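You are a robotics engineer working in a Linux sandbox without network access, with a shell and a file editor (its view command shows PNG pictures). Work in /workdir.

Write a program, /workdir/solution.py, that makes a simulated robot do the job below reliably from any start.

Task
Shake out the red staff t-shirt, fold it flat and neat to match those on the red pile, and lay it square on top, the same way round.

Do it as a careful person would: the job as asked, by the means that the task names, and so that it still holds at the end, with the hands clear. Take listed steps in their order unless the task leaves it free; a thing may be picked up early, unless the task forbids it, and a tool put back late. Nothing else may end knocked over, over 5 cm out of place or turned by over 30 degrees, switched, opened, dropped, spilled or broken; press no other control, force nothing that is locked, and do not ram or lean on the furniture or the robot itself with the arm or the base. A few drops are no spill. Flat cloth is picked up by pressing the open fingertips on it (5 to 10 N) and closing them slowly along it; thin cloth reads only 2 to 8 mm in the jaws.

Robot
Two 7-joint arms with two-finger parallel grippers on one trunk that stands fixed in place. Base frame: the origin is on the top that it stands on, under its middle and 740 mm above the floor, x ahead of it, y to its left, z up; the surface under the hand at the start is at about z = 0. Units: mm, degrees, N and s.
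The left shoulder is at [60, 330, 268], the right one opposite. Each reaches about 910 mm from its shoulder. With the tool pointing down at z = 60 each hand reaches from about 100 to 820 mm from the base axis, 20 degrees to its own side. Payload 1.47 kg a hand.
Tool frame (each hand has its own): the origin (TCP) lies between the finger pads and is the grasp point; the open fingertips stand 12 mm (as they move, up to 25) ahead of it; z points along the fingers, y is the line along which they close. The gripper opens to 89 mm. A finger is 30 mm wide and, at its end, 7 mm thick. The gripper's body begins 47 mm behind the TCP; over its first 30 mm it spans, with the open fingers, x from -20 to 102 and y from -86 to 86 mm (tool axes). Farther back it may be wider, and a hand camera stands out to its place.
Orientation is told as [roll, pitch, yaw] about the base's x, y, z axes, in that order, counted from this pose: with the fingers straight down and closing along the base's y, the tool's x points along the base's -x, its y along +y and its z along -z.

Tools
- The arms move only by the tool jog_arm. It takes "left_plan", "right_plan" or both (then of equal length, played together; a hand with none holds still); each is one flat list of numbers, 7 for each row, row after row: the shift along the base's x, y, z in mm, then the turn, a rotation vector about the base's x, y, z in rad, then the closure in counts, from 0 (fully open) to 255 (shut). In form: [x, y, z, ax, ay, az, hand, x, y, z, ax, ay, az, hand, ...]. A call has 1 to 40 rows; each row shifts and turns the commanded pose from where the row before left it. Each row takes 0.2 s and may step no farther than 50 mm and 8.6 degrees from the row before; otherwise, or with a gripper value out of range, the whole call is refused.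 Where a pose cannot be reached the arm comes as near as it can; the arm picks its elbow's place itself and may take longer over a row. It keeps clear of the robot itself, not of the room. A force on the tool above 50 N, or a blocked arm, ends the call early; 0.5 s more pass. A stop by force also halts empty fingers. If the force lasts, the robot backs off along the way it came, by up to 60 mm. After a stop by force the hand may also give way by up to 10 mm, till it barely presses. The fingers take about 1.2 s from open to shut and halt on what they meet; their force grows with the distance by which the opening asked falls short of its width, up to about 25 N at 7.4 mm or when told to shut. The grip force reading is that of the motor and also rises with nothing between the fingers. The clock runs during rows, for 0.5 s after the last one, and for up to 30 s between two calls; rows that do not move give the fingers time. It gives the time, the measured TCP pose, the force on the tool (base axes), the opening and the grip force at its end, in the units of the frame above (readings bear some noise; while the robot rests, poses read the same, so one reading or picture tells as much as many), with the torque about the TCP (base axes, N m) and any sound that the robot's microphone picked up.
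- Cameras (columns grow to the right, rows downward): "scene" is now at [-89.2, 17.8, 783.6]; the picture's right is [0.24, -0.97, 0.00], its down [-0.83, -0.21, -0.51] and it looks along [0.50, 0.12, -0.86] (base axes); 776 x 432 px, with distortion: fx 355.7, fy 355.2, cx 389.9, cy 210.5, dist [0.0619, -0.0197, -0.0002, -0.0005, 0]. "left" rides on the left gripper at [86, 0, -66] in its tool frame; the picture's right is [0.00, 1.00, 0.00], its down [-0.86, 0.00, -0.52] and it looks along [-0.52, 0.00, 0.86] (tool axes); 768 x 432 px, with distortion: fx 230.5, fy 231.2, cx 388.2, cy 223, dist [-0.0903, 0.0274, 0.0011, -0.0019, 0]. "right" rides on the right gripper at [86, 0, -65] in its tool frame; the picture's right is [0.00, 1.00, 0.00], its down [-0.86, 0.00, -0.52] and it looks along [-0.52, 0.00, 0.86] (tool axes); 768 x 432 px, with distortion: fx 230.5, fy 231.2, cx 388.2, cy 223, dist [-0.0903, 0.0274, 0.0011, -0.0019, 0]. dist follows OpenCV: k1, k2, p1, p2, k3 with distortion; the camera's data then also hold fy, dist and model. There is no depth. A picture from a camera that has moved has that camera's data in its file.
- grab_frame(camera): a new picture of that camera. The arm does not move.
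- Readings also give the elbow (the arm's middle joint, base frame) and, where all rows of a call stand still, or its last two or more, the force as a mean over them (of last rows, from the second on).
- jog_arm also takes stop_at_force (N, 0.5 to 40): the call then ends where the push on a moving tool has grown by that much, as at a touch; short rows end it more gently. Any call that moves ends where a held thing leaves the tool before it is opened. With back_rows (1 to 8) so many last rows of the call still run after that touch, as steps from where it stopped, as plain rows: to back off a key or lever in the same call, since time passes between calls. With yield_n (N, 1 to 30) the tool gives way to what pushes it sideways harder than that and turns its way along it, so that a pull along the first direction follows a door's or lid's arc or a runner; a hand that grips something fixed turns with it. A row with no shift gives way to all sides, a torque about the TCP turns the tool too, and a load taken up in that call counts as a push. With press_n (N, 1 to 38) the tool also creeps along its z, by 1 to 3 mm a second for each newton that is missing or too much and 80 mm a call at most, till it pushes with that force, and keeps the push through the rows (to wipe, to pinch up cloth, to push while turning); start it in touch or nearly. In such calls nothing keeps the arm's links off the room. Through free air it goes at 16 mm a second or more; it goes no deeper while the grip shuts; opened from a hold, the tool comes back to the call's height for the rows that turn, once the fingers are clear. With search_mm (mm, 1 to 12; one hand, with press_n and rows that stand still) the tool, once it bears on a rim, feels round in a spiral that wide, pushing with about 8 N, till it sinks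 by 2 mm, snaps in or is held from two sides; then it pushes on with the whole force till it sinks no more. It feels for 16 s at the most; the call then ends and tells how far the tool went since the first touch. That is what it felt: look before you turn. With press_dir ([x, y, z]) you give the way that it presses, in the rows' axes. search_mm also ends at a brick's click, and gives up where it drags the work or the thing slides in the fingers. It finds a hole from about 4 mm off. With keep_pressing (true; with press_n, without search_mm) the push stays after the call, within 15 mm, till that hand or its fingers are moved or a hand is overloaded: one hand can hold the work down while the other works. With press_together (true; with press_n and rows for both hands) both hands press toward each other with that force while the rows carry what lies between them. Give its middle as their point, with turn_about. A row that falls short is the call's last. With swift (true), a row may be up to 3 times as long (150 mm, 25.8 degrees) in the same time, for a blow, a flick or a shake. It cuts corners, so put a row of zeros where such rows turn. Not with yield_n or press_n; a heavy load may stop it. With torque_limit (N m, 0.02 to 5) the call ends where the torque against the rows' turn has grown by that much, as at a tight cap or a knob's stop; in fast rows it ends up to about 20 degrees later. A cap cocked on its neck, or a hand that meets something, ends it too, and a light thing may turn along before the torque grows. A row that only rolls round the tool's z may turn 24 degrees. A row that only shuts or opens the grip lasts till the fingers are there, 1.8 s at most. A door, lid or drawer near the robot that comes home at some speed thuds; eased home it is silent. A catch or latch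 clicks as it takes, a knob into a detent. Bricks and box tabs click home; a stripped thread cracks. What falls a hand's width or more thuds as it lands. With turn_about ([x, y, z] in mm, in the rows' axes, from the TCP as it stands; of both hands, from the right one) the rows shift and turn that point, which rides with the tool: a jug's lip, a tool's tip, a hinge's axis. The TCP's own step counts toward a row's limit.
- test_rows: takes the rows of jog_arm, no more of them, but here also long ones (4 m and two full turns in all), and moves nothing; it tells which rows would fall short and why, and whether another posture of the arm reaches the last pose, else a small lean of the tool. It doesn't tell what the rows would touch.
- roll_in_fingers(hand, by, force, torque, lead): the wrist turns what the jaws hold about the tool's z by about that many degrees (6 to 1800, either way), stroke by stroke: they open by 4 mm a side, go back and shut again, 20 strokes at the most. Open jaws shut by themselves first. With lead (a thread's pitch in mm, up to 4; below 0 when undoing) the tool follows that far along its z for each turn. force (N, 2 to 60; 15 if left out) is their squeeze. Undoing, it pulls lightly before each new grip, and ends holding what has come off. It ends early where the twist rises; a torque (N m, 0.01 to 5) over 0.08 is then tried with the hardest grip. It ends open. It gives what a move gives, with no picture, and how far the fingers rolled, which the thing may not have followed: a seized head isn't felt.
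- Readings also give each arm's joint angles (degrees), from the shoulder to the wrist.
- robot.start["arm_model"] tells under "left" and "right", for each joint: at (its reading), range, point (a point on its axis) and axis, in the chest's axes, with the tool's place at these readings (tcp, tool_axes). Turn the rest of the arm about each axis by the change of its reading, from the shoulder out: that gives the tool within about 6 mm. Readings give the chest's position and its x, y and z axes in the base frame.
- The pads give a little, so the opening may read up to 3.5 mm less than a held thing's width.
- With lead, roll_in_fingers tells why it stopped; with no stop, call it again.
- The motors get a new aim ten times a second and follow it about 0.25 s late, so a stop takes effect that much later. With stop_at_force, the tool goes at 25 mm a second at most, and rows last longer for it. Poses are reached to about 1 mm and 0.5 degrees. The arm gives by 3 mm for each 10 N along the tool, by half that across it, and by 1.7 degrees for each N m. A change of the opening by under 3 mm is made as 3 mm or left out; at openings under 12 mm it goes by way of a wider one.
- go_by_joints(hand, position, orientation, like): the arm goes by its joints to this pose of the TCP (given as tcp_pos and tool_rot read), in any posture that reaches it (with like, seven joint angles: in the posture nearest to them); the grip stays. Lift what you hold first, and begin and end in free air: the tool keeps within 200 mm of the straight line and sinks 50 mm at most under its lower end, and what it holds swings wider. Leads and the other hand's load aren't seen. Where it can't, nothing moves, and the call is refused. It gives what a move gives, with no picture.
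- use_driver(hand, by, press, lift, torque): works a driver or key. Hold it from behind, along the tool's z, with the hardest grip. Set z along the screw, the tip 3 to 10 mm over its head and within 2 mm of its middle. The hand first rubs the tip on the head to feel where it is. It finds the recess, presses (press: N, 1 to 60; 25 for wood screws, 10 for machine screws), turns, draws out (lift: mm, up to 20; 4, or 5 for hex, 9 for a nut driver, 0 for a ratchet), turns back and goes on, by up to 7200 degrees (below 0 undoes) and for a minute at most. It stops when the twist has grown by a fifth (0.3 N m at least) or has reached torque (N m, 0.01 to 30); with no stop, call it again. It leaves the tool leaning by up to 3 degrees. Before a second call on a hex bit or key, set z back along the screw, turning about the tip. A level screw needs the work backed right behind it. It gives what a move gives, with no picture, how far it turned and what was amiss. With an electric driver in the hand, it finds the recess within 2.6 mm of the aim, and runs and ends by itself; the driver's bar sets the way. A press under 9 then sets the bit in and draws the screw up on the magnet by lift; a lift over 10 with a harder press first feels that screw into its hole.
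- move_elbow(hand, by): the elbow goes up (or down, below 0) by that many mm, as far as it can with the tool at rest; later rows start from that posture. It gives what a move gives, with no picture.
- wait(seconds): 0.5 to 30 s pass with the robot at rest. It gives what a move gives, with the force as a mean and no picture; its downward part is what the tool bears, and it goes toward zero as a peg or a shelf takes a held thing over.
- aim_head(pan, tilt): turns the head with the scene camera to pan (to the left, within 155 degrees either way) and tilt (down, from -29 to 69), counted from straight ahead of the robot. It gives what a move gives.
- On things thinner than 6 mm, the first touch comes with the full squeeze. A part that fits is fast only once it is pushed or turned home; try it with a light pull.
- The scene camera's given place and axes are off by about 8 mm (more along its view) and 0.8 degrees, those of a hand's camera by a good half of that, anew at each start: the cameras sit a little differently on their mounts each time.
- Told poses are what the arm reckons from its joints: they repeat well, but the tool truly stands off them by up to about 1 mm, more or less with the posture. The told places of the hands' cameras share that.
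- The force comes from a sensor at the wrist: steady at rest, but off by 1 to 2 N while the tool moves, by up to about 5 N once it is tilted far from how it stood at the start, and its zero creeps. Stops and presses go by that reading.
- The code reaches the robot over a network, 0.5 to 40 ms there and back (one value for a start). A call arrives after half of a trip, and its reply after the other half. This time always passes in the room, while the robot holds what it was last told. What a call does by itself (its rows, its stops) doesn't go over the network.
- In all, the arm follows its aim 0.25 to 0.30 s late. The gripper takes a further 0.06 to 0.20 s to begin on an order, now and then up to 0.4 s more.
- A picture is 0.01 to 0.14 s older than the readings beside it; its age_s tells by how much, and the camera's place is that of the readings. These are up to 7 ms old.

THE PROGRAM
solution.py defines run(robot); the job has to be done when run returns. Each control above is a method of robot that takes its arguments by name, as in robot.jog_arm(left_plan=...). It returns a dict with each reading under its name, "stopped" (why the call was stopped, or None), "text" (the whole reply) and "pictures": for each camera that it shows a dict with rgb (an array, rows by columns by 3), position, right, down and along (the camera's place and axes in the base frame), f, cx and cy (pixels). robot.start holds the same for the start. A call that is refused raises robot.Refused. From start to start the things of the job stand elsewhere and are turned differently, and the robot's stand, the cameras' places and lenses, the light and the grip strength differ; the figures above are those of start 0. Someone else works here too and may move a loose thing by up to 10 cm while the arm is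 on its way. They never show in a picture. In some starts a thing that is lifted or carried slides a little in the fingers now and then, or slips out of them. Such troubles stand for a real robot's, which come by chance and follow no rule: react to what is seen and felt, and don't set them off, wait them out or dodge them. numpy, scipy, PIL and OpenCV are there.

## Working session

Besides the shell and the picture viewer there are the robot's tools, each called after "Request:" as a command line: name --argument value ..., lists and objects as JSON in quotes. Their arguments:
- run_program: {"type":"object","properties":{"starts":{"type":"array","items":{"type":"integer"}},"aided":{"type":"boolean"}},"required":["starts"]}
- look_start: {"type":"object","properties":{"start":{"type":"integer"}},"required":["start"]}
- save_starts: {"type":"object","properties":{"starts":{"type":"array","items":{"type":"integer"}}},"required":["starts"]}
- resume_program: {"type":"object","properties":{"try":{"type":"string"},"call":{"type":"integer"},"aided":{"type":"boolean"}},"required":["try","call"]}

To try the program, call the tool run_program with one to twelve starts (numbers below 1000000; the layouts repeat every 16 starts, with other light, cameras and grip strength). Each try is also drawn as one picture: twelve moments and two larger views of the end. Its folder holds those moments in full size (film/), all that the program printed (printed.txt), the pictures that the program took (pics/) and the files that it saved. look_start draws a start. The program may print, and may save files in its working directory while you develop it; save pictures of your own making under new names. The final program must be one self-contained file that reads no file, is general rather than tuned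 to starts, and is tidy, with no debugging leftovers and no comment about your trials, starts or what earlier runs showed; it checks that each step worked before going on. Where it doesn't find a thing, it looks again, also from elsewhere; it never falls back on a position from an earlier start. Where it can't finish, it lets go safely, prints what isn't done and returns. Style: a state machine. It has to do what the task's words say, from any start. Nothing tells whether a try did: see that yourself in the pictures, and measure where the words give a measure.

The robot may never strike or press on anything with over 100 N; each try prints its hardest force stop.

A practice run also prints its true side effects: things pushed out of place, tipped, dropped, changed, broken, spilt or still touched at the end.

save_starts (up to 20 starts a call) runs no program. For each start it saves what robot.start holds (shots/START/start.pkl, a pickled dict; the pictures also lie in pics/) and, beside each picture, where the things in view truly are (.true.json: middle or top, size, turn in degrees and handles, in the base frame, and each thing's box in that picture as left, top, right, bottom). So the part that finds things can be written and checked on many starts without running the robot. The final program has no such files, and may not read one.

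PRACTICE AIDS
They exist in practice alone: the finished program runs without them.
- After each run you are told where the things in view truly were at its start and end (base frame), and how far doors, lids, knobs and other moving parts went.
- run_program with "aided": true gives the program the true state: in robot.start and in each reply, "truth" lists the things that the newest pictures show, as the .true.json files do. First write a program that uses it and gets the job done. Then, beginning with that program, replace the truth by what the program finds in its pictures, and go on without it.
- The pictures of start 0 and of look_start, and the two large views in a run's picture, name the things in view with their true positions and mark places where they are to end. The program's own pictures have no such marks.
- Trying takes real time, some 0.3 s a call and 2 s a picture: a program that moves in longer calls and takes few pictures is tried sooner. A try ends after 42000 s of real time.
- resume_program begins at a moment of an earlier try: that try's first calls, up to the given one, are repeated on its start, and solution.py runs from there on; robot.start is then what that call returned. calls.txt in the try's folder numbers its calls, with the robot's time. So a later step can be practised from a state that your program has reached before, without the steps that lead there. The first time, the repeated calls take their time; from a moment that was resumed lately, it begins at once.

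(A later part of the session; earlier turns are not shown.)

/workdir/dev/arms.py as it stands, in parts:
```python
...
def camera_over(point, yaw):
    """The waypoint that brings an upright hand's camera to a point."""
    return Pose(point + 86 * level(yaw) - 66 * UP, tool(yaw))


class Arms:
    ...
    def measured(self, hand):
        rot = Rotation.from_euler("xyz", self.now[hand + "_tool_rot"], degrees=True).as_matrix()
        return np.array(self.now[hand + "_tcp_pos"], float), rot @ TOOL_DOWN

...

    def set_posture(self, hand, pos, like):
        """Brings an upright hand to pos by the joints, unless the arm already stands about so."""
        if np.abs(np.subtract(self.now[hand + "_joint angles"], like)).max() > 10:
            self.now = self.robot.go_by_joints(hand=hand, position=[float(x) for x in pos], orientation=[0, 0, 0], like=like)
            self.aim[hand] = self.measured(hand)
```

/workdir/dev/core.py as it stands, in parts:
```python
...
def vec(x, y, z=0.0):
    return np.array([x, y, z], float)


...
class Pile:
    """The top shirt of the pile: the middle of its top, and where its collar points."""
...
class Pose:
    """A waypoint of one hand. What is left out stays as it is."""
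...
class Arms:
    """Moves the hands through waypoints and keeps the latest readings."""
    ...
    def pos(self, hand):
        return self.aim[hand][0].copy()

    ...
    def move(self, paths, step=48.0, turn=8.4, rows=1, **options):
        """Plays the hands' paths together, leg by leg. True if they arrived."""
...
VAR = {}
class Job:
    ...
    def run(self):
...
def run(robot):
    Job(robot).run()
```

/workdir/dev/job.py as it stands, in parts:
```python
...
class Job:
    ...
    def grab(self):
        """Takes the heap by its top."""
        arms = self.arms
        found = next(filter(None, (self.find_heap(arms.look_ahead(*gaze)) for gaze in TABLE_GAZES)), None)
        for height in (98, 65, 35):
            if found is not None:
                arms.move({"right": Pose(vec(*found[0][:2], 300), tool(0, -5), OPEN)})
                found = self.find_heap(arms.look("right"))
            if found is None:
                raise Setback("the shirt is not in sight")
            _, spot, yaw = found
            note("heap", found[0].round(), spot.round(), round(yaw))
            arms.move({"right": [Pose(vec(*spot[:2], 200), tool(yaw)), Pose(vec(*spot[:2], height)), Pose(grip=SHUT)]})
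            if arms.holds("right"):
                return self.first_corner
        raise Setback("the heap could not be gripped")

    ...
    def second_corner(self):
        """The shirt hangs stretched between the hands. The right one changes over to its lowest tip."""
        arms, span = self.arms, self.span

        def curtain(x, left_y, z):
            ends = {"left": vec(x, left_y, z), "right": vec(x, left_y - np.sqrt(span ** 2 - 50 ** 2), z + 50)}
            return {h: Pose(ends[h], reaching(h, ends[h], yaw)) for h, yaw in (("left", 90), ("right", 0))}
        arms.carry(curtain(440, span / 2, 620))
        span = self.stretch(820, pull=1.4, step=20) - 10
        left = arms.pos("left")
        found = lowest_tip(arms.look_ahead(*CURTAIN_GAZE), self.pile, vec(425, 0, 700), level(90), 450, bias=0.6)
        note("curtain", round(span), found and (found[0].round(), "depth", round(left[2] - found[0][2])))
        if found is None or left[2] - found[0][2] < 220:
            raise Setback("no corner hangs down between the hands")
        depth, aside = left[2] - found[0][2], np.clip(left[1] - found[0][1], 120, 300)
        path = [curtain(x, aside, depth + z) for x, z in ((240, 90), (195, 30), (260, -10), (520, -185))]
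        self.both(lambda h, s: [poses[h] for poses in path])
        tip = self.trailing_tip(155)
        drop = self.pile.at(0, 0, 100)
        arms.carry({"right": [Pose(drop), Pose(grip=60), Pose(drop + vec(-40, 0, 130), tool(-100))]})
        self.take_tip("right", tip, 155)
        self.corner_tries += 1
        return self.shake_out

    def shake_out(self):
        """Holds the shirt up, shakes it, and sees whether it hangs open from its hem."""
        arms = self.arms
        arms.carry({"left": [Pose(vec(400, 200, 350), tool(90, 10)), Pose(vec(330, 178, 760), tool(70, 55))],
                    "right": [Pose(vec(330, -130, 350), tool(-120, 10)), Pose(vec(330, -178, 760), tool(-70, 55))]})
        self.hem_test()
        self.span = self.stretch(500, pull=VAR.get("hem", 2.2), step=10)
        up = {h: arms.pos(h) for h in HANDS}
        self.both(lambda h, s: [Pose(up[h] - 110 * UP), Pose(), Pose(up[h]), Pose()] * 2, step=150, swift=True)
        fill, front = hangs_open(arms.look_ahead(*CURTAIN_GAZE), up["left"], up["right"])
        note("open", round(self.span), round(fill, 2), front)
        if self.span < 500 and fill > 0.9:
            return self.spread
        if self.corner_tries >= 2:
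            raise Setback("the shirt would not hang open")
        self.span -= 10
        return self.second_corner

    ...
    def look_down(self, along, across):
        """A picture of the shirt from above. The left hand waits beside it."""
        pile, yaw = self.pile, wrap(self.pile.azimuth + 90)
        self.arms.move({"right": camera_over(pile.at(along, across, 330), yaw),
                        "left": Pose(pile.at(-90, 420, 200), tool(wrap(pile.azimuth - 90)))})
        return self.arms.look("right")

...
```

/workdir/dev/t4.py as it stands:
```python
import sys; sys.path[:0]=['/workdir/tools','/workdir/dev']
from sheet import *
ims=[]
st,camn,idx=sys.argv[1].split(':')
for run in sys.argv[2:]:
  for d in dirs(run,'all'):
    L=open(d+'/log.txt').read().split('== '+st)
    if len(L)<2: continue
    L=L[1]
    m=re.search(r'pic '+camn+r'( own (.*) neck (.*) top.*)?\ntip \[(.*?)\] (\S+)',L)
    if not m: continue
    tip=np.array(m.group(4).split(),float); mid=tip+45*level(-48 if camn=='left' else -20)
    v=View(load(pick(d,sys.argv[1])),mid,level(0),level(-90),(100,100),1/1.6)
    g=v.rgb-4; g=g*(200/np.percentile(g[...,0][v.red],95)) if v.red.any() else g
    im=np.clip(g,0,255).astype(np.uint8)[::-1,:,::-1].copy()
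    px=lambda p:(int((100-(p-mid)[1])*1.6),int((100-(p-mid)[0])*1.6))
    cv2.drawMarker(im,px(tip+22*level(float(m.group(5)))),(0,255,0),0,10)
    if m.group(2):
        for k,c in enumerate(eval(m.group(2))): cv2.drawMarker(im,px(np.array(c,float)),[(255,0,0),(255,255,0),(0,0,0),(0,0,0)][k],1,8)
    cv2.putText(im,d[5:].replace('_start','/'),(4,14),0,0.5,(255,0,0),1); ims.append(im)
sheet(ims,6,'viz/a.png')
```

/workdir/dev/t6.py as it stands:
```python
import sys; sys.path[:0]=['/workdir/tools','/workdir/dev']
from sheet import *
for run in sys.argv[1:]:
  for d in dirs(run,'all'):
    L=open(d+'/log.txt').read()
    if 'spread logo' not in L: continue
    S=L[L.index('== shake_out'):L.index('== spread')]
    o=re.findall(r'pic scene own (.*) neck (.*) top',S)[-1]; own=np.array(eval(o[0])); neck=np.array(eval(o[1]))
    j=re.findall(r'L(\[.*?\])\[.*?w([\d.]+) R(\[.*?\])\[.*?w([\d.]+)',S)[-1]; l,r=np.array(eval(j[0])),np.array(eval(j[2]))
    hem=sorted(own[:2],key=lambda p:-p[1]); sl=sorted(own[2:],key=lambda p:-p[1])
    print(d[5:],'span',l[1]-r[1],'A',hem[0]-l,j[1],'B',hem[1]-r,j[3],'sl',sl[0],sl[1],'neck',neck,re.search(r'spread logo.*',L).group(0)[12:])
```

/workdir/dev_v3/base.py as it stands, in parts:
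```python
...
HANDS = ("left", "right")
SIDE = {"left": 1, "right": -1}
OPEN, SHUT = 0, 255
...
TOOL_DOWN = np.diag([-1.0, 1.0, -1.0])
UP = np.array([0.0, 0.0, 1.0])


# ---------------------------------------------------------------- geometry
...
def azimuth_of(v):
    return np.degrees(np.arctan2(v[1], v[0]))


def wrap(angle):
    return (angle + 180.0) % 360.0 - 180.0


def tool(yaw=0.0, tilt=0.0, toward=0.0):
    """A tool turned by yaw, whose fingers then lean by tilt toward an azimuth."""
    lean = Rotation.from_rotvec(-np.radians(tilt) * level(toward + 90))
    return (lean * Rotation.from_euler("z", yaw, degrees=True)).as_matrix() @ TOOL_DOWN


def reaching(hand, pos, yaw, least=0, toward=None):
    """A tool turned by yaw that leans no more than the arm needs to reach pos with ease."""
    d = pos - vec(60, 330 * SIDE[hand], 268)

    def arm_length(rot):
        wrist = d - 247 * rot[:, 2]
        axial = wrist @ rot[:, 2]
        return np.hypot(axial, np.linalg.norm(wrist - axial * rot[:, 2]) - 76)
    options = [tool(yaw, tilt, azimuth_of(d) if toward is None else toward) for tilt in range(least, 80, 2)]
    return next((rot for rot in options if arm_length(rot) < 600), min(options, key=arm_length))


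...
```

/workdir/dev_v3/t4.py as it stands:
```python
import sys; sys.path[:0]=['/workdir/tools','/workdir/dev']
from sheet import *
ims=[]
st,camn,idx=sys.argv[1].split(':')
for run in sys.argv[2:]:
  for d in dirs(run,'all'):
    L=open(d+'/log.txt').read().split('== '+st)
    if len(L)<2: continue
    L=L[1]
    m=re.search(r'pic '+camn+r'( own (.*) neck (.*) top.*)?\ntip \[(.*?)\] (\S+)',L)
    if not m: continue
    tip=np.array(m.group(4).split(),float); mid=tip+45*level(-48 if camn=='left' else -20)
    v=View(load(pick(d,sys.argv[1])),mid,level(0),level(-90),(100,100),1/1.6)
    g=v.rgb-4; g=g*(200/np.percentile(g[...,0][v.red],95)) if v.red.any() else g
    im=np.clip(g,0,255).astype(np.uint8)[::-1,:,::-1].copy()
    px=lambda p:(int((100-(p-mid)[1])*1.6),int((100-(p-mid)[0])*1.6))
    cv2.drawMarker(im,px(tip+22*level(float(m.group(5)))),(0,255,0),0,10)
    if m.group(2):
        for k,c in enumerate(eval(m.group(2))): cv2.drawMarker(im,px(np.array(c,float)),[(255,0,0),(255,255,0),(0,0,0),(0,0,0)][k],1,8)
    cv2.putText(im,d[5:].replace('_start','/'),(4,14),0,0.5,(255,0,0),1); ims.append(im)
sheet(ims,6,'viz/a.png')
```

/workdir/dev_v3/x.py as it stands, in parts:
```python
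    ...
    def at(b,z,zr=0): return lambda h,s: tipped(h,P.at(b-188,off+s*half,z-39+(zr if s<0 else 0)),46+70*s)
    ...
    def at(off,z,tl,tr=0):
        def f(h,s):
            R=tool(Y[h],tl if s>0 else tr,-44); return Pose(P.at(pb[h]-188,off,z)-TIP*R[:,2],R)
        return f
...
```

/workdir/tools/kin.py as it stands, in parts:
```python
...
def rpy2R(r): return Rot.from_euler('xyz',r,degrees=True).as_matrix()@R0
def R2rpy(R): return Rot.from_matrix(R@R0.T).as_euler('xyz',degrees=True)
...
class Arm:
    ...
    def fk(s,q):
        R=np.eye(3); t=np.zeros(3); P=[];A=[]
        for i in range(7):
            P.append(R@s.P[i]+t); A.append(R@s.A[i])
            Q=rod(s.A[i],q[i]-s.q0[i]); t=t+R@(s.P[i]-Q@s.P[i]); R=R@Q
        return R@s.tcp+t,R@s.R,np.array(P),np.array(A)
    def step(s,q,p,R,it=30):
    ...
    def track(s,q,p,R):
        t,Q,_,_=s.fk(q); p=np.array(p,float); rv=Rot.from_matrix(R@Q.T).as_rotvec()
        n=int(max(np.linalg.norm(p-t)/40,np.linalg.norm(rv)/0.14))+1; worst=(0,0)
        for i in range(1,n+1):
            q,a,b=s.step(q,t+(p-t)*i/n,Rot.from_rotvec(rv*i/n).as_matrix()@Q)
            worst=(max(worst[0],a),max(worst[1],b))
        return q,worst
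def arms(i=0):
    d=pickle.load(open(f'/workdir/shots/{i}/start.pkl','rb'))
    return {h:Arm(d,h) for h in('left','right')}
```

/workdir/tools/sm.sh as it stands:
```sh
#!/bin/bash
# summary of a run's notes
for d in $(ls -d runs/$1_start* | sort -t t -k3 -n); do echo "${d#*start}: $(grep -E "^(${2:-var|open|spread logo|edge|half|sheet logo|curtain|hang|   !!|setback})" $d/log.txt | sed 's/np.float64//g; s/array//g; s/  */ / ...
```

```bash
cd /workdir && cat dev/x.py | head -20 && cat > dev/fake.py <<'E'
"""kinematic stand-in with stubbed vision: postures along the whole job"""
import sys,pickle,subprocess; sys.path[:0]=['/workdir/tools','/workdir/dev']
import kin, numpy as np, types
from scipy.spatial.transform import Rotation as Rot
src=''.join(open(f'/workdir/dev/{p}.py').read() for p in ('base','see','arms','job'))
C=types.ModuleType('C'); sys.modules['C']=C; exec(src,C.__dict__)
PC={'A':(538,-194),'B':(574,-229),'C':(538,-265),'D':(467,-265),'E':(503,-229)}
class Fake:
    class Refused(Exception): pass
    def __init__(s,i,verbose):
        s.A=kin.arms(i); s.q={h:s.A[h].q0.copy() for h in s.A}; s.w={h:88. for h in s.A}; s.v=verbose; s.head=[0,0]; s.F={h:[0,0,0] for h in s.A}
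        s.aim={h:s.A[h].fk(s.q[h])[:2] for h in s.A}; s.start=s.read(); s.stat={}; s.state=''
    def read(s):
        d={'stopped':None,'head pan, tilt':s.head}
        for h in s.A:
            t,R,_,_=s.A[h].fk(s.q[h]); d.update({h+'_tcp_pos':t,h+'_tool_rot':kin.R2rpy(R),h+'_width':s.w[h],h+'_force':s.F[h],h+'_joint angles':np.degrees(s.q[h])})
        span=np.linalg.norm(d['left_tcp_pos']-d['right_tcp_pos'])
        if s.F['left'][2]==0 and s.F['right'][2]==0 and span>{'second_corner':555,'shake_out':385,'fold_in_half':400}.get(getattr(s,'state',''),1e9):
            u=(d['left_tcp_pos']-d['right_tcp_pos'])/span; d['left_force']=-5*u; d['right_force']=5*u
        return d
    def jog_arm(s,**k):
        for h in s.A:
            s.F[h]=[0,0,0]
            if h+'_plan' not in k: continue
            if 'press_n' in k: s.F[h]=[0,0,6]
            for r in np.reshape(k[h+'_plan'],(-1,7)):
                p,R=s.aim[h]; p=p+r[:3]; R=Rot.from_rotvec(r[3:6]).as_matrix()@R; s.aim[h]=(p,R)
                s.q[h],e=s.A[h].track(s.q[h],p,R); s.w[h]=max(3.5,89*(1-r[6]/255))
                P=s.A[h].fk(s.q[h])[2]; m=np.degrees(np.minimum(s.q[h]-s.A[h].lim[:,0],s.A[h].lim[:,1]-s.q[h]))
                st=s.stat.setdefault((s.state,h),dict(e=0,z=999,m=999,j=0,q1=0))
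                st['e']=max(st['e'],e[0]); st['z']=min(st['z'],P[3][2]); st['q1']=max(st['q1'],np.degrees(s.q[h][0]))
                if m.min()<st['m']: st['m']=m.min(); st['j']=m.argmin()+1
            if s.v==h: print('  ',np.degrees(s.q[h]).round().astype(int),s.aim[h][0].round(),kin.R2rpy(s.aim[h][1]).round(),'elbow',P[3].round())
        return s.read()
    def go_by_joints(s,hand,position,orientation,like):
        s.aim[hand]=(np.array(position),kin.rpy2R(orientation)); q,a,b=s.A[hand].step(np.radians(like),*s.aim[hand],it=200)
        if s.v==hand: print('   GO',np.degrees(s.q[hand]).round(),'->',np.degrees(q).round(),round(a),round(b))
        s.q[hand]=q; return s.read()
    def aim_head(s,pan,tilt): s.head=[pan,tilt]; return s.read()
def play(lay,start=0,verbose=None,Job=None):
    r=Fake(start,verbose); vec=C.vec
    P=C.Pile(vec(*PC[lay],39),226.,350,277,None); P.logo=P.at(-77,0)
    C.Arms.look=lambda s,c:None; C.find_pile=lambda *a:P; C.remounted=lambda *a:None; C.mount_error=lambda *a:np.zeros(6)
    C.View=types.SimpleNamespace(flat=lambda *a:None); C.cloth_of=lambda v:None
    C.find_logo=lambda cam,near,reach:near; C.hangs_open=lambda *a:(1,True)
    C.find_tip=lambda v,c,out,near=None:(near,out+180+(0 if out<140 else 12))
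    C.lowest_tip=lambda cam,pile,top,aside,reach,bias=0:(vec(425,37,290),290) if bias else (vec(350,50,255),255)
    class J(Job or C.Job):
        def find_heap(s,cam): m=P.at(-80,300); return m,m+vec(-40,40),10
        def trailing_tip(s,out): return vec(235,140,5) if out<140 else vec(230,20,5)
        def cloth_on_line(s,cam,mid,az,reach): return (-80,20) if reach<200 else (-165,150)
        def hem_test(s): pass
        def lies_flat(s,*a): return True
    def note(*a):
        if a[0]=='==':
            r.state=a[1]
            if verbose: print(*a)
    C.note=note; C.VAR.update(strict=False,most=0)
    j=J(r); tch=C.Arms.touch
    def touch(s,hands,force):
        if r.state=='survey': s.move({'right':C.Pose(vec(*s.pos('right')[:2],64))})
        s.move({h:C.Pose() for h in hands},press_n=force)
    C.Arms.touch=touch
    j.run(); return r.stat
if __name__=='__main__':
    if len(sys.argv)>1: play(sys.argv[1],0,sys.argv[2])
    else:
        S={l:play(l) for l in PC}
        for k in S['A']: print('%-14s %-5s'%k,*['| e%3d z%3d q1 %3d m%3d/%d'%(S[l][k]['e'],S[l][k]['z'],S[l][k]['q1'],S[l][k]['m'],S[l][k]['j']) for l in S if k in S[l]])
E
python dev/fake.py B right | head -90; python dev/fake.py
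```

```text
"""helpers for resumed experiments"""
import sys
sys.path[:0]=['/workdir/dev','/workdir/tools']
from core import *
from exp import Spy,log,drive
PC={'A':(538,-194),'B':(574,-229),'C':(538,-265),'D':(467,-265),'E':(503,-229)}
def resumed(robot,lay,shut=HANDS):
    sp=Spy(robot); j=Job(sp); j.sp=sp
    j.pile=Pile(vec(*PC[lay],39),226.,365.,280.,None)
    for h in shut: j.arms.grip[h]=SHUT
    return j
def pair(c,heading,half,z,yaw,grip=None,lean_in=0):
    def f(h,s):
        p=vec(c[0],c[1],z)+s*half*level(heading+90)
        y=heading+(yaw[h] if isinstance(yaw,dict) else s*yaw)
        R=reaching(h,p,y)
        if lean_in: R=tool(0,lean_in,heading-90*s)@TOOL_DOWN.T@R
        return Pose(p,R,grip)
    return f
def go(j,*fs,**k):
== survey
   [  44  -50  -34  122  -26  102 -165] [ 330. -420.  380.] [-0.  0.  0.] elbow [ -63. -488.  489.]
   [  52    8  -42   96    5   78 -127] [ 557. -212.  313.] [  0.   0. -44.] elbow [ 137. -289.  553.]
   [ 54  23 -51  88  18  77 -44] [ 605. -197.  273.] [  -0.    0. -134.] elbow [ 179. -235.  524.]
   [ 67  31 -66  87  28  81  43] [ 597. -168.  273.] [ -0.   0. 136.] elbow [ 171. -194.  509.]
   [ 46  26 -40  95  18  66 -90] [ 616. -201.  193.] [ -0.   0. -89.] elbow [ 198. -235.  514.]
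   [ 47  26 -39 114  21  47 -95] [ 574. -229.   89.] [ -0.   0. -89.] elbow [ 196. -233.  515.]
   [ 46  28 -37 115  24  44 -96] [ 574. -229.   64.] [ -0.   0. -89.] elbow [ 206. -226.  506.]
   [ 46  28 -37 115  24  44 -96] [ 574. -229.   64.] [ -0.   0. -89.] elbow [ 206. -226.  506.]
   [  50  -54  -36  121  -29  105 -161] [ 330. -420.  380.] [-0.  0.  0.] elbow [ -51. -513.  475.]
== grab
   [  72   10  -30   93    9   82 -140] [414.  37. 300.] [-0.  5.  0.] elbow [ 116. -246.  548.]
   [  76   20  -25  117   11   46 -146] [374.  77.  98.] [-0.  0. 10.] elbow [ 117. -197.  528.]
== first_corner
   [ 90 -22 -12  76 -38  63 -27] [290.  40. 800.] [ 66.  33. -58.] elbow [  70. -390.  559.]
   [ 91 -36 -56 117 -29  76 -58] [ 473. -190.  335.] [  8.   6. -80.] elbow [ 106. -477.  523.]
   [ 110  -41  -48   88  -33  117 -127] [ 400. -220.  480.] [-0.  0.  0.] elbow [ 153. -473.  512.]
== second_corner
   [ 109  -32  -37   66  -50  108 -137] [ 440. -220.  670.] [ 11. -32.  -3.] elbow [ 129. -434.  538.]
   [ 108  -33  -36   66  -50  109 -138] [ 440. -230.  671.] [ 11. -32.  -3.] elbow [ 128. -438.  537.]
   [ 107  -34  -36   66  -50  109 -139] [ 440. -240.  672.] [ 11. -32.  -3.] elbow [ 127. -442.  536.]
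   [ 107  -34  -35   65  -51  110 -140] [ 440. -249.  673.] [ 11. -32.  -3.] elbow [ 126. -445.  534.]
   [ 106  -35  -35   65  -51  111 -141] [ 440. -259.  674.] [ 11. -32.  -3.] elbow [ 126. -448.  533.]
   [ 106  -35  -35   65  -51  111 -142] [ 440. -269.  676.] [ 11. -32.  -3.] elbow [ 125. -451.  532.]
   [ 105  -36  -34   64  -52  112 -143] [ 440. -279.  677.] [ 11. -32.  -3.] elbow [ 124. -454.  531.]
   [ 110  -76  -72  117  -69   99 -130] [ 520. -308.  188.] [-0.  0.  0.] elbow [ 202. -577.  355.]
   [120 -56 -75 104 -54  95 -30] [ 534. -229.  269.] [  -0.    0. -100.] elbow [ 222. -508.  442.]
   [134 -16 -67 142 -20  46 107] [216.  26. 125.] [ -0.   0. 155.] elbow [ 136. -340.  556.]
   [ 170  -27 -113  142  -46   36  107] [251.  15.  27.] [ -0.   0. 167.] elbow [ 219. -309.  519.]
   [ 170  -27 -113  142  -46   36  107] [251.  15.  27.] [ -0.   0. 167.] elbow [ 219. -309.  519.]
   [ 170  -27 -113  142  -46   36  107] [251.  15.  27.] [ -0.   0. 167.] elbow [ 219. -309.  519.]
== shake_out
   [120 -27 -14  67 -81 122 -61] [ 330. -178.  760.] [ 53. -16. -78.] elbow [ 115. -402.  552.]
   [119 -28 -13  68 -81 122 -61] [ 330. -183.  760.] [ 53. -16. -78.] elbow [ 116. -405.  551.]
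   [119 -29 -13  68 -82 122 -61] [ 330. -188.  760.] [ 53. -16. -78.] elbow [ 117. -408.  550.]
   [119 -29 -12  68 -82 123 -61] [ 330. -193.  760.] [ 53. -16. -78.] elbow [ 117. -411.  549.]
   [119 -29 -12  68 -83 123 -61] [ 330. -193.  760.] [ 53. -16. -78.] elbow [ 119. -411.  549.]
== spread
   [155 -46 -55  76 -84  69 -81] [508.  67. 689.] [ 64. -22. -38.] elbow [ 251. -370.  493.]
   [ 160  -97  -93   70 -128   44  -90] [819. -40.  76.] [ 40. -33. -36.] elbow [ 351. -382.  231.]
   [ 159  -87  -87   73 -118   52  -95] [819. -40. 196.] [ 40. -33. -36.] elbow [ 352. -387.  284.]
== fold_in_half
   [135 -69 -64  99 -63 111 -72] [ 514. -171.  303.] [  0.   0. -44.] elbow [ 281. -484.  395.]
   [152 -85 -89  71 -86  92 -93] [ 702. -193.   66.] [  0.   0. -44.] elbow [ 343. -420.  293.]
   [152 -85 -89  71 -86  92 -93] [ 702. -193.   66.] [  0.   0. -44.] elbow [ 343. -420.  293.]
   [152 -85 -89  71 -86  92 -93] [ 702. -193.   66.] [  0.   0. -44.] elbow [ 343. -420.  293.]
   [ 132  -53  -61   64  -68  121 -103] [ 583. -327.  464.] [  6.  -6. -44.] elbow [ 243. -461.  463.]
   [ 133  -53  -62   64  -68  121 -104] [ 586. -330.  464.] [  6.  -6. -44.] elbow [ 244. -460.  463.]
   [ 133  -53  -62   63  -68  121 -104] [ 589. -333.  464.] [  6.  -6. -44.] elbow [ 245. -459.  463.]
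   [156 -86 -88  65 -91  86 -94] [ 744. -171.   80.] [  7.  -4. -44.] elbow [ 349. -400.  291.]
   [ 171  -78  -86   42  -88   95 -102] [ 765. -149.  180.] [  7.  -4. -44.] elbow [ 350. -323.  335.]
== fold_sides
   [140 -69 -62 102 -62 110 -63] [ 470. -115.  303.] [ -0.   0. -44.] elbow [ 294. -463.  396.]
   [120 -64 -90 152 -77  68  44] [ 313. -131.   34.] [  -0.    0. -134.] elbow [ 239. -531.  395.]
   [120 -64 -90 152 -77  68  44] [ 313. -131.   34.] [  -0.    0. -134.] elbow [ 239. -531.  395.]
   [120 -64 -90 152 -77  68  44] [ 313. -131.   34.] [  -0.    0. -134.] elbow [ 239. -531.  395.]
   [145 -22 -66  74 -30  89  23] [374.  66. 561.] [  -3.   26. -135.] elbow [ 162. -343.  548.]
   [120 -34 -44  65 -40 129   6] [ 382. -223.  586.] [   4.    7. -134.] elbow [ 158. -429.  531.]
   [119 -58 -82 150 -89  87  46] [ 404. -211.   79.] [  30.   -0. -134.] elbow [ 225. -518.  429.]
   [122 -57 -69 149 -75  94  48] [ 368. -176.  139.] [  30.   -0. -134.] elbow [ 226. -502.  446.]
== inspect
   [129 -49 -56 127 -62 107  38] [ 388. -133.  289.] [  30.   -0. -134.] elbow [ 220. -461.  482.]
   [139 -70 -61  86 -69 118 -81] [ 557. -212.  333.] [  0.  -0. -44.] elbow [ 290. -471.  393.]
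   [145 -67 -77  78 -69 106   4] [ 618. -183.  273.] [   0.   -0. -134.] elbow [ 306. -438.  396.]
   [ 107  -89  -27  114  -50  144 -117] [ 330. -420.  380.] [ 0. -0. -0.] elbow [ 169. -602.  319.]
   GO [ 107.  -89.  -27.  114.  -50.  144. -117.] -> [  49.  -53.  -36.  121.  -29.  104. -162.] 0 0
The shirt lies folded on the pile.
The shirt lies folded on the pile.
The shirt lies folded on the pile.
The shirt lies folded on the pile.
The shirt lies folded on the pile.
The shirt lies folded on the pile.
survey         left  | e  0 z455 q1  67 m 21/7 | e  0 z455 q1  67 m 21/7 | e  0 z455 q1  67 m 21/7 | e  0 z455 q1  67 m 21/7 | e  0 z455 q1  67 m 21/7
survey         right | e  0 z481 q1  64 m  9/7 | e  0 z475 q1  66 m  9/7 | e  0 z483 q1  61 m  9/7 | e  0 z488 q1  57 m  9/7 | e  0 z486 q1  57 m  9/7
grab           right | e  0 z490 q1  73 m 17/7 | e  0 z487 q1  77 m 19/7 | e  0 z493 q1  70 m 16/7 | e  0 z494 q1  64 m 14/7 | e  0 z493 q1  68 m 15/7
first_corner   left  | e  0 z201 q1  52 m  2/7 | e  0 z201 q1  52 m  2/7 | e  0 z201 q1  52 m  2/7 | e  0 z201 q1  52 m  2/7 | e  0 z201 q1  52 m  2/7
first_corner   right | e  0 z523 q1 102 m 38/7 | e  0 z509 q1 109 m 31/7 | e  0 z529 q1  97 m 36/7 | e  0 z536 q1  79 m 30/7 | e  0 z532 q1  91 m 36/7
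second_corner  left  | e  0 z451 q1  30 m 36/4 | e  0 z451 q1  30 m 36/4 | e  0 z451 q1  30 m 36/4 | e  0 z451 q1  30 m 36/4 | e  0 z451 q1  30 m 36/4
second_corner  right | e  0 z385 q1 125 m 30/7 | e  0 z345 q1 169 m  5/1 | e  0 z409 q1 114 m 28/7 | e  0 z426 q1 100 m 22/7 | e  0 z416 q1 113 m 26/7
shake_out      left  | e  0 z506 q1  34 m 50/4 | e  0 z506 q1  34 m 50/4 | e  0 z506 q1  34 m 50/4 | e  0 z506 q1  34 m 50/4 | e  0 z506 q1  34 m 50/4
shake_out      right | e  0 z483 q1 117 m 34/4 | e  0 z457 q1 153 m 21/1 | e  0 z508 q1  98 m 34/4 | e  0 z512 q1  72 m 34/4 | e  0 z509 q1  92 m 34/4
spread         left  | e  0 z526 q1  28 m 49/4 | e  0 z517 q1  30 m 57/4 | e  0 z524 q1  29 m 53/4 | e  0 z499 q1  29 m 41/4 | e  0 z513 q1  29 m 45/4
spread         right | e  0 z283 q1 164 m 10/1 | e  0 z231 q1 159 m 15/1 | e  0 z314 q1 162 m 12/1 | e  0 z379 q1 172 m  2/1 | e  0 z340 q1 168 m  6/1
fold_in_half   left  | e  0 z529 q1  29 m 33/4 | e  0 z534 q1  40 m 41/4 | e  0 z534 q1  41 m 40/4 | e  0 z512 q1  36 m 34/4 | e  0 z520 q1  29 m 33/4
fold_in_half   right | e  8 z327 q1 169 m  5/1 | e  0 z291 q1 170 m  4/1 | e  0 z349 q1 167 m  7/1 | e  0 z446 q1 164 m 10/1 | e  0 z385 q1 164 m 10/1
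fold_sides     left  | e  0 z413 q1  29 m 34/4 | e  0 z340 q1  31 m 41/4 | e  0 z346 q1  43 m 41/4 | e  0 z391 q1  66 m 35/4 | e  0 z418 q1  45 m 33/4
fold_sides     right | e  0 z360 q1 165 m  9/1 | e  0 z345 q1 161 m 13/1 | e  0 z397 q1 156 m 14/4 | e  0 z476 q1 149 m  1/4 | e  0 z431 q1 156 m 12/4
inspect        left  | e  0 z473 q1  12 m  2/7 | e  0 z500 q1   8 m  0/7 | e  0 z483 q1  14 m  3/7 | e  0 z418 q1  10 m  1/7 | e  0 z433 q1  10 m  1/7
inspect        right | e  0 z317 q1 144 m 26/2 | e  0 z319 q1 145 m 26/2 | e  0 z379 q1 130 m 23/4 | e  0 z419 q1  86 m 14/4 | e  0 z386 q1 127 m 24/4
```

```bash
cd /workdir && rm -rf dev_v4 && cp -r dev dev_v4 && python - <<'E'
import re
p='dev/arms.py'; s=open(p).read()
s=s[:s.index('    def set_posture')]+'''    def reposture(self, hand, pos, turn):
        """Takes a free hand to an upright pose by the joints, so that the arm ends with its elbow on top.

        Rows let the elbow drift. The hand's turn counts positive with its camera swinging outward.
        """
        inward = -SIDE[hand] * azimuth_of(pos - SHOULDER[hand])
        like = [inward + VARO[0], 0, -VARO[0], 110, 0, 70, inward + turn - 180]
        self.now = self.robot.go_by_joints(hand=hand, position=[float(x) for x in pos],
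                                           orientation=[0, 0, float(wrap(SIDE[hand] * turn))], like=[float(x) for x in like])
        self.aim[hand] = self.measured(hand)

    def set_posture(self, hand, pos, like):
        """Brings an upright hand to pos by the joints, unless the arm already stands about so."""
        if np.abs(np.subtract(self.now[hand + "_joint angles"], like)).max() > 10:
            self.now = self.robot.go_by_joints(hand=hand, position=[float(x) for x in pos], orientation=[0, 0, 0], like=like)
            self.aim[hand] = self.measured(hand)
import os
VARO=[float(os.environ.get("O",0))]
'''
open(p,'w').write(s)
p='dev/base.py'; s=open(p).read()
s=s.replace('UP = np.array([0.0, 0.0, 1.0])\n','UP = np.array([0.0, 0.0, 1.0])\nSHOULDER = {hand: np.array([60.0, 330.0 * SIDE[hand], 268.0]) for hand in HANDS}\n').replace('d = pos - vec(60, 330 * SIDE[hand], 268)','d = pos - SHOULDER[hand]')
open(p,'w').write(s)
p='dev/job.py'; s=open(p).read()
s=s.replace('''        self.hem_test()
''','')
s=s.replace('''Pose(drop + vec(-40, 0, 130), tool(-100))]})
''','''Pose(drop + vec(-40, 0, 150))]})
        arms.reposture("right", vec(400, -120, 280), 130)
''')
s=s.replace('''        self.arms.move({"right": camera_over(pile.at(along, across, 330), yaw),
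                        "left": Pose(pile.at(-90, 420, 200), tool(wrap(pile.azimuth - 90)))})
''','''        self.arms.move({"left": Pose(pile.at(-90, 420, 200), tool(wrap(pile.azimuth - 90)))})
        self.arms.reposture("right", camera_over(pile.at(along, across, 330), yaw).pos, -yaw)
''')
s=s.replace('''                arms.move({"right": Pose(vec(*found[0][:2], 300), tool(0, -5), OPEN)})
''','''                arms.reposture("right", vec(*found[0][:2], 300), 0)
                arms.move({"right": Pose(vec(*found[0][:2], 300), tool(0, -5), OPEN)})
''')
open(p,'w').write(s)
E
for o in -15 0 20; do echo O=$o; O=$o python dev/fake.py | grep right; done
```

```text
O=-15
survey         right | e  0 z481 q1  64 m  9/7 | e  0 z475 q1  66 m  9/7 | e  0 z483 q1  61 m  9/7 | e  0 z488 q1  57 m  9/7 | e  0 z486 q1  57 m  9/7
grab           right | e  0 z526 q1  41 m 45/7 | e  0 z529 q1  36 m 39/7 | e  0 z547 q1  35 m 37/7 | e  0 z557 q1  41 m 42/7 | e  0 z544 q1  41 m 44/7
first_corner   right | e  0 z535 q1  57 m 22/7 | e  0 z537 q1  53 m 21/7 | e  0 z536 q1  47 m 19/7 | e  0 z536 q1  48 m 20/7 | e  0 z537 q1  52 m 21/7
second_corner  right | e  0 z441 q1 136 m  3/7 | e  0 z443 q1 138 m  3/7 | e  0 z446 q1 156 m  0/7 | e  0 z445 q1 101 m  3/7 | e  0 z443 q1 120 m  3/7
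shake_out      right | e  0 z504 q1  28 m 34/4 | e  0 z504 q1  28 m 34/4 | e  0 z504 q1  28 m 34/4 | e  0 z504 q1  28 m 34/4 | e  0 z504 q1  28 m 34/4
spread         right | e  0 z388 q1  42 m 19/7 | e  0 z367 q1  42 m 14/7 | e  0 z400 q1  43 m 11/7 | e  0 z416 q1  44 m 11/7 | e  0 z408 q1  43 m 16/7
fold_in_half   right | e  0 z388 q1  13 m 29/7 | e  0 z398 q1   9 m 26/7 | e  0 z409 q1   6 m 20/7 | e  0 z483 q1   4 m 18/7 | e  0 z447 q1   8 m 24/7
fold_sides     right | e  0 z538 q1  18 m 21/4 | e  0 z538 q1  12 m 21/4 | e  0 z505 q1   9 m 12/4 | e  0 z435 q1  16 m  3/4 | e  0 z498 q1  15 m 12/4
inspect        right | e  0 z507 q1  31 m  1/7 | e  0 z511 q1  28 m  0/7 | e  0 z505 q1  32 m  2/7 | e  0 z456 q1  33 m  2/7 | e  0 z510 q1  29 m  0/7
O=0
survey         right | e  0 z481 q1  64 m  9/7 | e  0 z475 q1  66 m  9/7 | e  0 z483 q1  61 m  9/7 | e  0 z488 q1  57 m  9/7 | e  0 z486 q1  57 m  9/7
grab           right | e  0 z527 q1  55 m 43/7 | e  0 z530 q1  49 m 37/7 | e  0 z548 q1  49 m 38/7 | e  0 z557 q1  57 m 44/4 | e  0 z545 q1  56 m 44/7
first_corner   right | e  0 z536 q1  77 m 29/7 | e  0 z537 q1  73 m 28/7 | e  0 z538 q1  68 m 26/7 | e  0 z538 q1  69 m 26/7 | e  0 z537 q1  73 m 28/7
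second_corner  right | e  0 z427 q1 127 m 21/7 | e  0 z430 q1 131 m 20/7 | e  0 z434 q1 120 m 16/7 | e  0 z433 q1  98 m 18/7 | e  0 z430 q1 113 m 20/7
shake_out      right | e  0 z509 q1  43 m 34/4 | e  0 z509 q1  43 m 34/4 | e  0 z509 q1  43 m 34/4 | e  0 z509 q1  43 m 34/4 | e  0 z509 q1  43 m 34/4
spread         right | e  0 z383 q1  59 m 18/7 | e  0 z363 q1  59 m  0/7 | e  0 z391 q1  60 m 15/7 | e  0 z406 q1  60 m 16/7 | e  0 z400 q1  59 m 19/7
fold_in_half   right | e  0 z389 q1  23 m 31/7 | e  0 z400 q1  18 m 26/7 | e  0 z410 q1  15 m 21/7 | e  0 z484 q1  18 m 22/7 | e  0 z448 q1  21 m 27/7
fold_sides     right | e  0 z545 q1  33 m 21/4 | e  0 z538 q1  27 m 21/4 | e  0 z519 q1  25 m 12/4 | e  0 z460 q1  29 m  3/4 | e  0 z515 q1  31 m 12/4
inspect        right | e  0 z503 q1  34 m  3/7 | e  0 z508 q1  31 m  1/7 | e  0 z504 q1  33 m  3/7 | e  0 z481 q1  37 m  5/7 | e  0 z507 q1  32 m  1/7
O=20
survey         right | e  0 z481 q1  64 m  9/7 | e  0 z475 q1  66 m  9/7 | e  0 z483 q1  61 m  9/7 | e  0 z488 q1  57 m  9/7 | e  0 z486 q1  57 m  9/7
grab           right | e  0 z526 q1  74 m 37/7 | e  0 z529 q1  68 m 32/7 | e  0 z547 q1  69 m 35/7 | e  0 z557 q1  78 m 44/4 | e  0 z544 q1  75 m 40/7
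first_corner   right | e  0 z521 q1 103 m 38/7 | e  0 z526 q1 100 m 33/7 | e  0 z530 q1  96 m 36/7 | e  0 z529 q1  98 m 40/7 | e  0 z527 q1 100 m 41/7
second_corner  right | e  0 z380 q1 126 m 30/7 | e  0 z389 q1 125 m 29/7 | e  0 z410 q1 114 m 28/7 | e  0 z407 q1 105 m 28/7 | e  0 z397 q1 115 m 29/7
shake_out      right | e  0 z512 q1  63 m 34/4 | e  0 z512 q1  63 m 34/4 | e  0 z512 q1  63 m 34/4 | e  0 z512 q1  63 m 34/4 | e  0 z512 q1  63 m 34/4
spread         right | e  0 z369 q1  82 m  6/7 | e  0 z363 q1  84 m  0/7 | e  0 z374 q1 173 m  1/1 | e  0 z388 q1 174 m  0/1 | e  0 z380 q1  83 m 16/7
fold_in_half   right | e  0 z386 q1  43 m 34/7 | e  0 z396 q1  37 m 25/7 | e  0 z407 q1  36 m 23/7 | e  0 z476 q1  40 m 30/7 | e  0 z443 q1  42 m 32/7
fold_sides     right | e  0 z546 q1  54 m 21/4 | e  0 z536 q1  48 m 21/4 | e  0 z526 q1  45 m 11/4 | e  0 z477 q1  49 m  2/4 | e  0 z523 q1  52 m 11/4
inspect        right | e  0 z486 q1  48 m 10/7 | e  0 z490 q1  45 m  8/7 | e  0 z491 q1  43 m  8/7 | e  0 z472 q1  55 m 13/4 | e  0 z482 q1  50 m 11/7
```

```bash
cd /workdir && O=0 python dev/fake.py B right | sed -n '11,70p' | uniq
```

```text
== grab
   GO [  50.  -54.  -36.  121.  -29.  105. -161.] -> [  46.    6.   -0.   98.    0.   76. -134.] 0 0
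   [  45    9   -1   94    4   81 -136] [414.  37. 300.] [-0.  5.  0.] elbow [ 130. -261.  549.]
   [  50   18    3  117   -1   45 -137] [374.  77.  98.] [-0.  0. 10.] elbow [ 149. -222.  531.]
== first_corner
   [ 56 -21   7  77 -18  57 -37] [290.  40. 800.] [ 66.  33. -58.] elbow [  23. -375.  560.]
   [ 57 -20 -34 118  -8  69 -75] [ 473. -190.  335.] [  8.   6. -80.] elbow [  53. -394.  559.]
   [  74  -23  -38   91  -15  107 -147] [ 400. -220.  480.] [-0.  0.  0.] elbow [  70. -412.  554.]
== second_corner
   [  74  -22  -31   68  -25   97 -149] [ 440. -220.  670.] [ 11. -32.  -3.] elbow [  67. -402.  557.]
   [  74  -23  -31   68  -25   98 -150] [ 440. -230.  671.] [ 11. -32.  -3.] elbow [  67. -406.  556.]
   [  74  -23  -32   68  -25   98 -151] [ 440. -240.  672.] [ 11. -32.  -3.] elbow [  66. -409.  555.]
   [  73  -24  -32   68  -26   98 -152] [ 440. -249.  673.] [ 11. -32.  -3.] elbow [  65. -412.  554.]
   [  73  -24  -33   67  -26   99 -153] [ 440. -259.  675.] [ 11. -32.  -3.] elbow [  64. -415.  553.]
   [  73  -25  -33   67  -26   99 -154] [ 440. -269.  676.] [ 11. -32.  -3.] elbow [  64. -418.  553.]
   [  73  -25  -34   67  -26  100 -155] [ 440. -279.  677.] [ 11. -32.  -3.] elbow [  63. -420.  552.]
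   [  99  -30  -87  121  -34   65 -152] [ 520. -308.  188.] [-0.  0.  0.] elbow [ 135. -465.  522.]
   [ 111  -23  -87  105  -23   78 -150] [ 534. -229.  289.] [-0.  0.  0.] elbow [ 149. -413.  540.]
   GO [ 111.  -23.  -87.  105.  -23.   78. -150.] -> [ 32. -15.   0. 124.   0.  71. -18.] 0 0
   [ 35  -7  31 142   5  44  87] [217.  26. 125.] [ -0.  -0. 155.] elbow [  50. -304.  564.]
   [ 33  11  26 145 -11  26  82] [252.  15.  27.] [ -0.  -0. 167.] elbow [ 131. -255.  547.]
== shake_out
   [ 40 -27  10  71 -35  94 -75] [ 330. -178.  760.] [ 53. -16. -78.] elbow [ -11. -377.  553.]
   [ 40 -27  10  71 -35  94 -76] [ 330. -183.  760.] [ 53. -16. -78.] elbow [ -13. -380.  552.]
   [ 40 -28   9  72 -35  93 -76] [ 330. -188.  760.] [ 53. -16. -78.] elbow [ -15. -382.  551.]
   [ 40 -28   8  72 -34  93 -77] [ 330. -193.  760.] [ 53. -16. -78.] elbow [ -16. -385.  551.]
   [ 40 -28   9  72 -34  93 -77] [ 330. -193.  760.] [ 53. -16. -78.] elbow [ -17. -384.  551.]
== spread
   [  60   -5  -17   81   -3   38 -113] [508.  67. 689.] [ 64. -22. -38.] elbow [  85. -317.  564.]
   [  27   61   -3   71   44   -3 -174] [819. -40.  76.] [ 40. -33. -36.] elbow [ 312. -203.  364.]
   [  35   49  -17   75   42    9 -165] [819. -40. 196.] [ 40. -33. -36.] elbow [ 276. -196.  422.]
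== fold_in_half
   GO [  35.   49.  -17.   75.   42.    9. -165.] -> [  19.    0.   -0.  104.    0.   75. -117.] 0 0
   [  14   47   -2   76    2   58 -125] [ 702. -193.   66.] [ -0.   0. -44.] elbow [ 303. -273.  430.]
   [   6    8   -6   70    1   94 -136] [ 583. -327.  464.] [  6.  -6. -44.] elbow [ 154. -326.  550.]
   [   6    9   -7   69    1   94 -137] [ 586. -330.  464.] [  6.  -6. -44.] elbow [ 158. -327.  549.]
   [   5   10   -7   68    1   94 -137] [ 589. -333.  464.] [  6.  -6. -44.] elbow [ 161. -327.  548.]
   [  14   50   -2   70    2   52 -124] [ 744. -171.   80.] [  7.  -4. -44.] elbow [ 310. -268.  418.]
   [  15   54   -2   47    1   71 -122] [ 765. -149.  180.] [  7.  -4. -44.] elbow [ 318. -262.  400.]
== fold_sides
   GO [  15.   54.   -2.   47.    1.   71. -122.] -> [  28.   -3.   -0.  108.    0.   75. -108.] 0 0
   [ 20  -3  19 159   3  24 -10] [ 313. -131.   34.] [  -0.    0. -134.] elbow [  86. -303.  563.]
   [25 -5 24 75  3 83  4] [374.  66. 561.] [  -3.   26. -135.] elbow [  72. -300.  564.]
   [ 14 -13   3  69   1 116 -29] [ 382. -223.  586.] [   4.    7. -134.] elbow [  47. -330.  565.]
   [  7  -6  23 154 -53  34  30] [ 404. -211.   79.] [  30.   -0. -134.] elbow [  77. -307.  564.]
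   [ 15 -19  26 155 -32  44  18] [ 368. -176.  139.] [  30.   -0. -134.] elbow [   4. -322.  560.]
== inspect
   [ 19 -23  25 132 -22  68   4] [ 388. -133.  289.] [  30.   -0. -134.] elbow [ -13. -332.  557.]
   [  23    6  -10   92    1   81 -123] [ 557. -212.  333.] [  0.  -0. -44.] elbow [ 141. -306.  554.]
   [ 28  21 -17  83   6  77 -35] [ 618. -183.  273.] [   0.   -0. -134.] elbow [ 200. -272.  524.]
   [  31  -45  -29  123  -20   98 -173] [ 330. -420.  380.] [ 0. -0. -0.] elbow [ -76. -442.  508.]
   GO [  31.  -45.  -29.  123.  -20.   98. -173.] -> [  49.  -53.  -36.  121.  -29.  104. -162.] 0 0
The shirt lies folded on the pile.
```

```bash
cd /workdir && python dev/t4.py first_corner:left:1 025 028; tools/sm.sh 025 "curtain|hang|open|setback"; tools/sm.sh 028 "curtain|hang|open|setback"; python dev/t6.py 025 028
```

```text
(1284, 1926, 3)
160: hang 545;curtain 575 d332);open 434 1.0 True;
161: hang 545;curtain 555 d356);open 395 1.0 True;
162: hang 560;curtain 590 d334);open 447 1.0 True;
163: hang 545;curtain 555 d335);open 395 1.0 True;
166: hang 545;curtain 555 d340);open 408 1.0 True;
167: hang 548;curtain 598 d340);open 447 1.0 True;
169: hang 539;curtain 569 d338);open 434 1.0 True;
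170: hang 545;curtain 575 d320);open 408 1.0 True;
172: hang 545;curtain 555 d242);
173: hang 551;curtain 561 d340);open 408 1.0 True;
174: hang 551;curtain 581 d336);open 421 1.0 True;
175: hang 539;curtain 589 d328);open 434 1.0 True;
160: hang 545;curtain 555 d304);open 392 1.0 True;
161: hang 545;curtain 555 d323);open 408 1.0 True;
162: hang 548;curtain 578 d340);open 468 1.0 True;
163: hang 545;curtain 555 d362);open 428 1.0 True;
166: hang 545;curtain 575 d347);open 438 1.0 True;
167: hang 548;curtain 598 d351);open 468 1.0 True;
169: hang 542;curtain 572 d341);open 468 1.0 True;
170: hang 545;curtain 555 d328);open 428 1.0 True;
172: hang 545;curtain 575 d323);open 448 1.0 True;
173: hang 551;curtain 501 d261);setback the shirt slipped out of the fingers;
174: hang 548;curtain 598 d334);setback the shirt slipped out of the fingers;
175: hang 539;curtain 569 d358);open 438 1.0 True;
025_start160 span 437 A [15  5 -7] 3.9 B [  5 -17   3] 3.9 sl [358 224 199] [ 334 -247  223] neck [373 -29 107] 59 102
025_start161 span 399 A [42 18 -8] 3.7 B [ 14 -15  -2] 3.7 sl [393 183 216] [ 340 -190  199] neck [352  27 106] 65 167
025_start162 span 449 A [ 6 -1 -3] 3.5 B [  8 -15   0] 3.5 sl [386 198 195] [ 346 -238  211] neck [363 -26 100] 68 106
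025_start163 span 396 A [18 15 -6] 3.7 B [  5 -25   8] 4.3 sl [410 192 221] [ 348 -217  215] neck [355   7 111] 54 155
025_start166 span 409 A [ 16  21 -13] 3.6 B [ 23 -14  -9] 5.8 sl [369 205 198] [ 349 -229  220] neck [370 -30 107] 58 92
025_start167 span 447 A [13 17 -3] 3.7 B [  8 -21   5] 4.4 sl [392 232 230] [ 313 -223  208] neck [364   9 113] 55 135
025_start169 span 434 A [ 24  14 -11] 3.6 B [  8 -16   0] 3.9 sl [378 220 206] [ 346 -208  214] neck [382 -12 108] 61 115
025_start170 span 410 A [14 25 -4] 3.6 B [ 18 -24  -2] 4.1 sl [384 211 210] [ 354 -209  212] neck [358 -16 106] 42 139
025_start173 span 410 A [10 17  2] 4.0 B [ 13 -15  -1] 5.3 sl [396 179 220] [ 337 -206  212] neck [365   4 106] 59 151
025_start174 span 423 A [ 28  22 -20] 3.5 B [ 16 -22   1] 4.0 sl [350 196 223] [ 324 -205  218] neck [364   1 115] 53 138
025_start175 span 434 A [ 6 14  2] 2.8 B [  5 -15   4] 3.7 sl [422 165 220] [ 320 -224  205] neck [363   1 103] 61 133
028_start160 span 392 A [ 57  15 -15] 3.9 B [ 16 -21  -1] 4.5 sl [404 207 211] [ 344 -203  215] neck [353  19 110] 53 146
028_start161 span 408 A [ 41   7 -32] 3.1 B [ 12 -11   5] 3.1 sl [390 147 204] [ 358 -215  192] neck [354  37 101] 72 132
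028_start162 span 464 A [19 18 -5] 3.1 B [ 23 -13 -11] 3.1 sl [399 221 203] [ 346 -216  213] neck [355 -10 104] 60 115
028_start163 span 426 A [17 18 10] 3.7 B [ 24 -11  -3] 4.7 sl [399 175 207] [ 340 -215  210] neck [356   6 102] 52 139
028_start166 span 437 A [ 4 19  5] 3.2 B [ 14 -19   1] 4.3 sl [381 231 229] [ 350 -230  212] neck [354  14 108] 49 139
028_start167 span 465 A [ 23   4 -10] 3.2 B [ 9 -9  3] 4.4 sl [331 200 211] [ 349 -241  206] neck [364  10 110] 39 116
028_start169 span 466 A [16  9 -2] 2.9 B [ 12 -12   7] 4.4 sl [349 242 197] [ 330 -231  206] neck [361  -7 101] 59 124
028_start170 span 428 A [12 29  1] 3.6 B [ 15 -10  -5] 6.0 sl [361 150 259] [ 319 -207  205] neck [340  53 121] 43 172
028_start172 span 448 A [11 24  6] 3.2 B [ 16 -20  -2] 4.1 sl [386 219 253] [ 338 -231  216] neck [363  31 125] 32 147
028_start175 span 437 A [11 18  0] 2.8 B [ 20 -15   6] 4.4 sl [382 228 238] [ 332 -221  204] neck [355  27 110] 36 152
```

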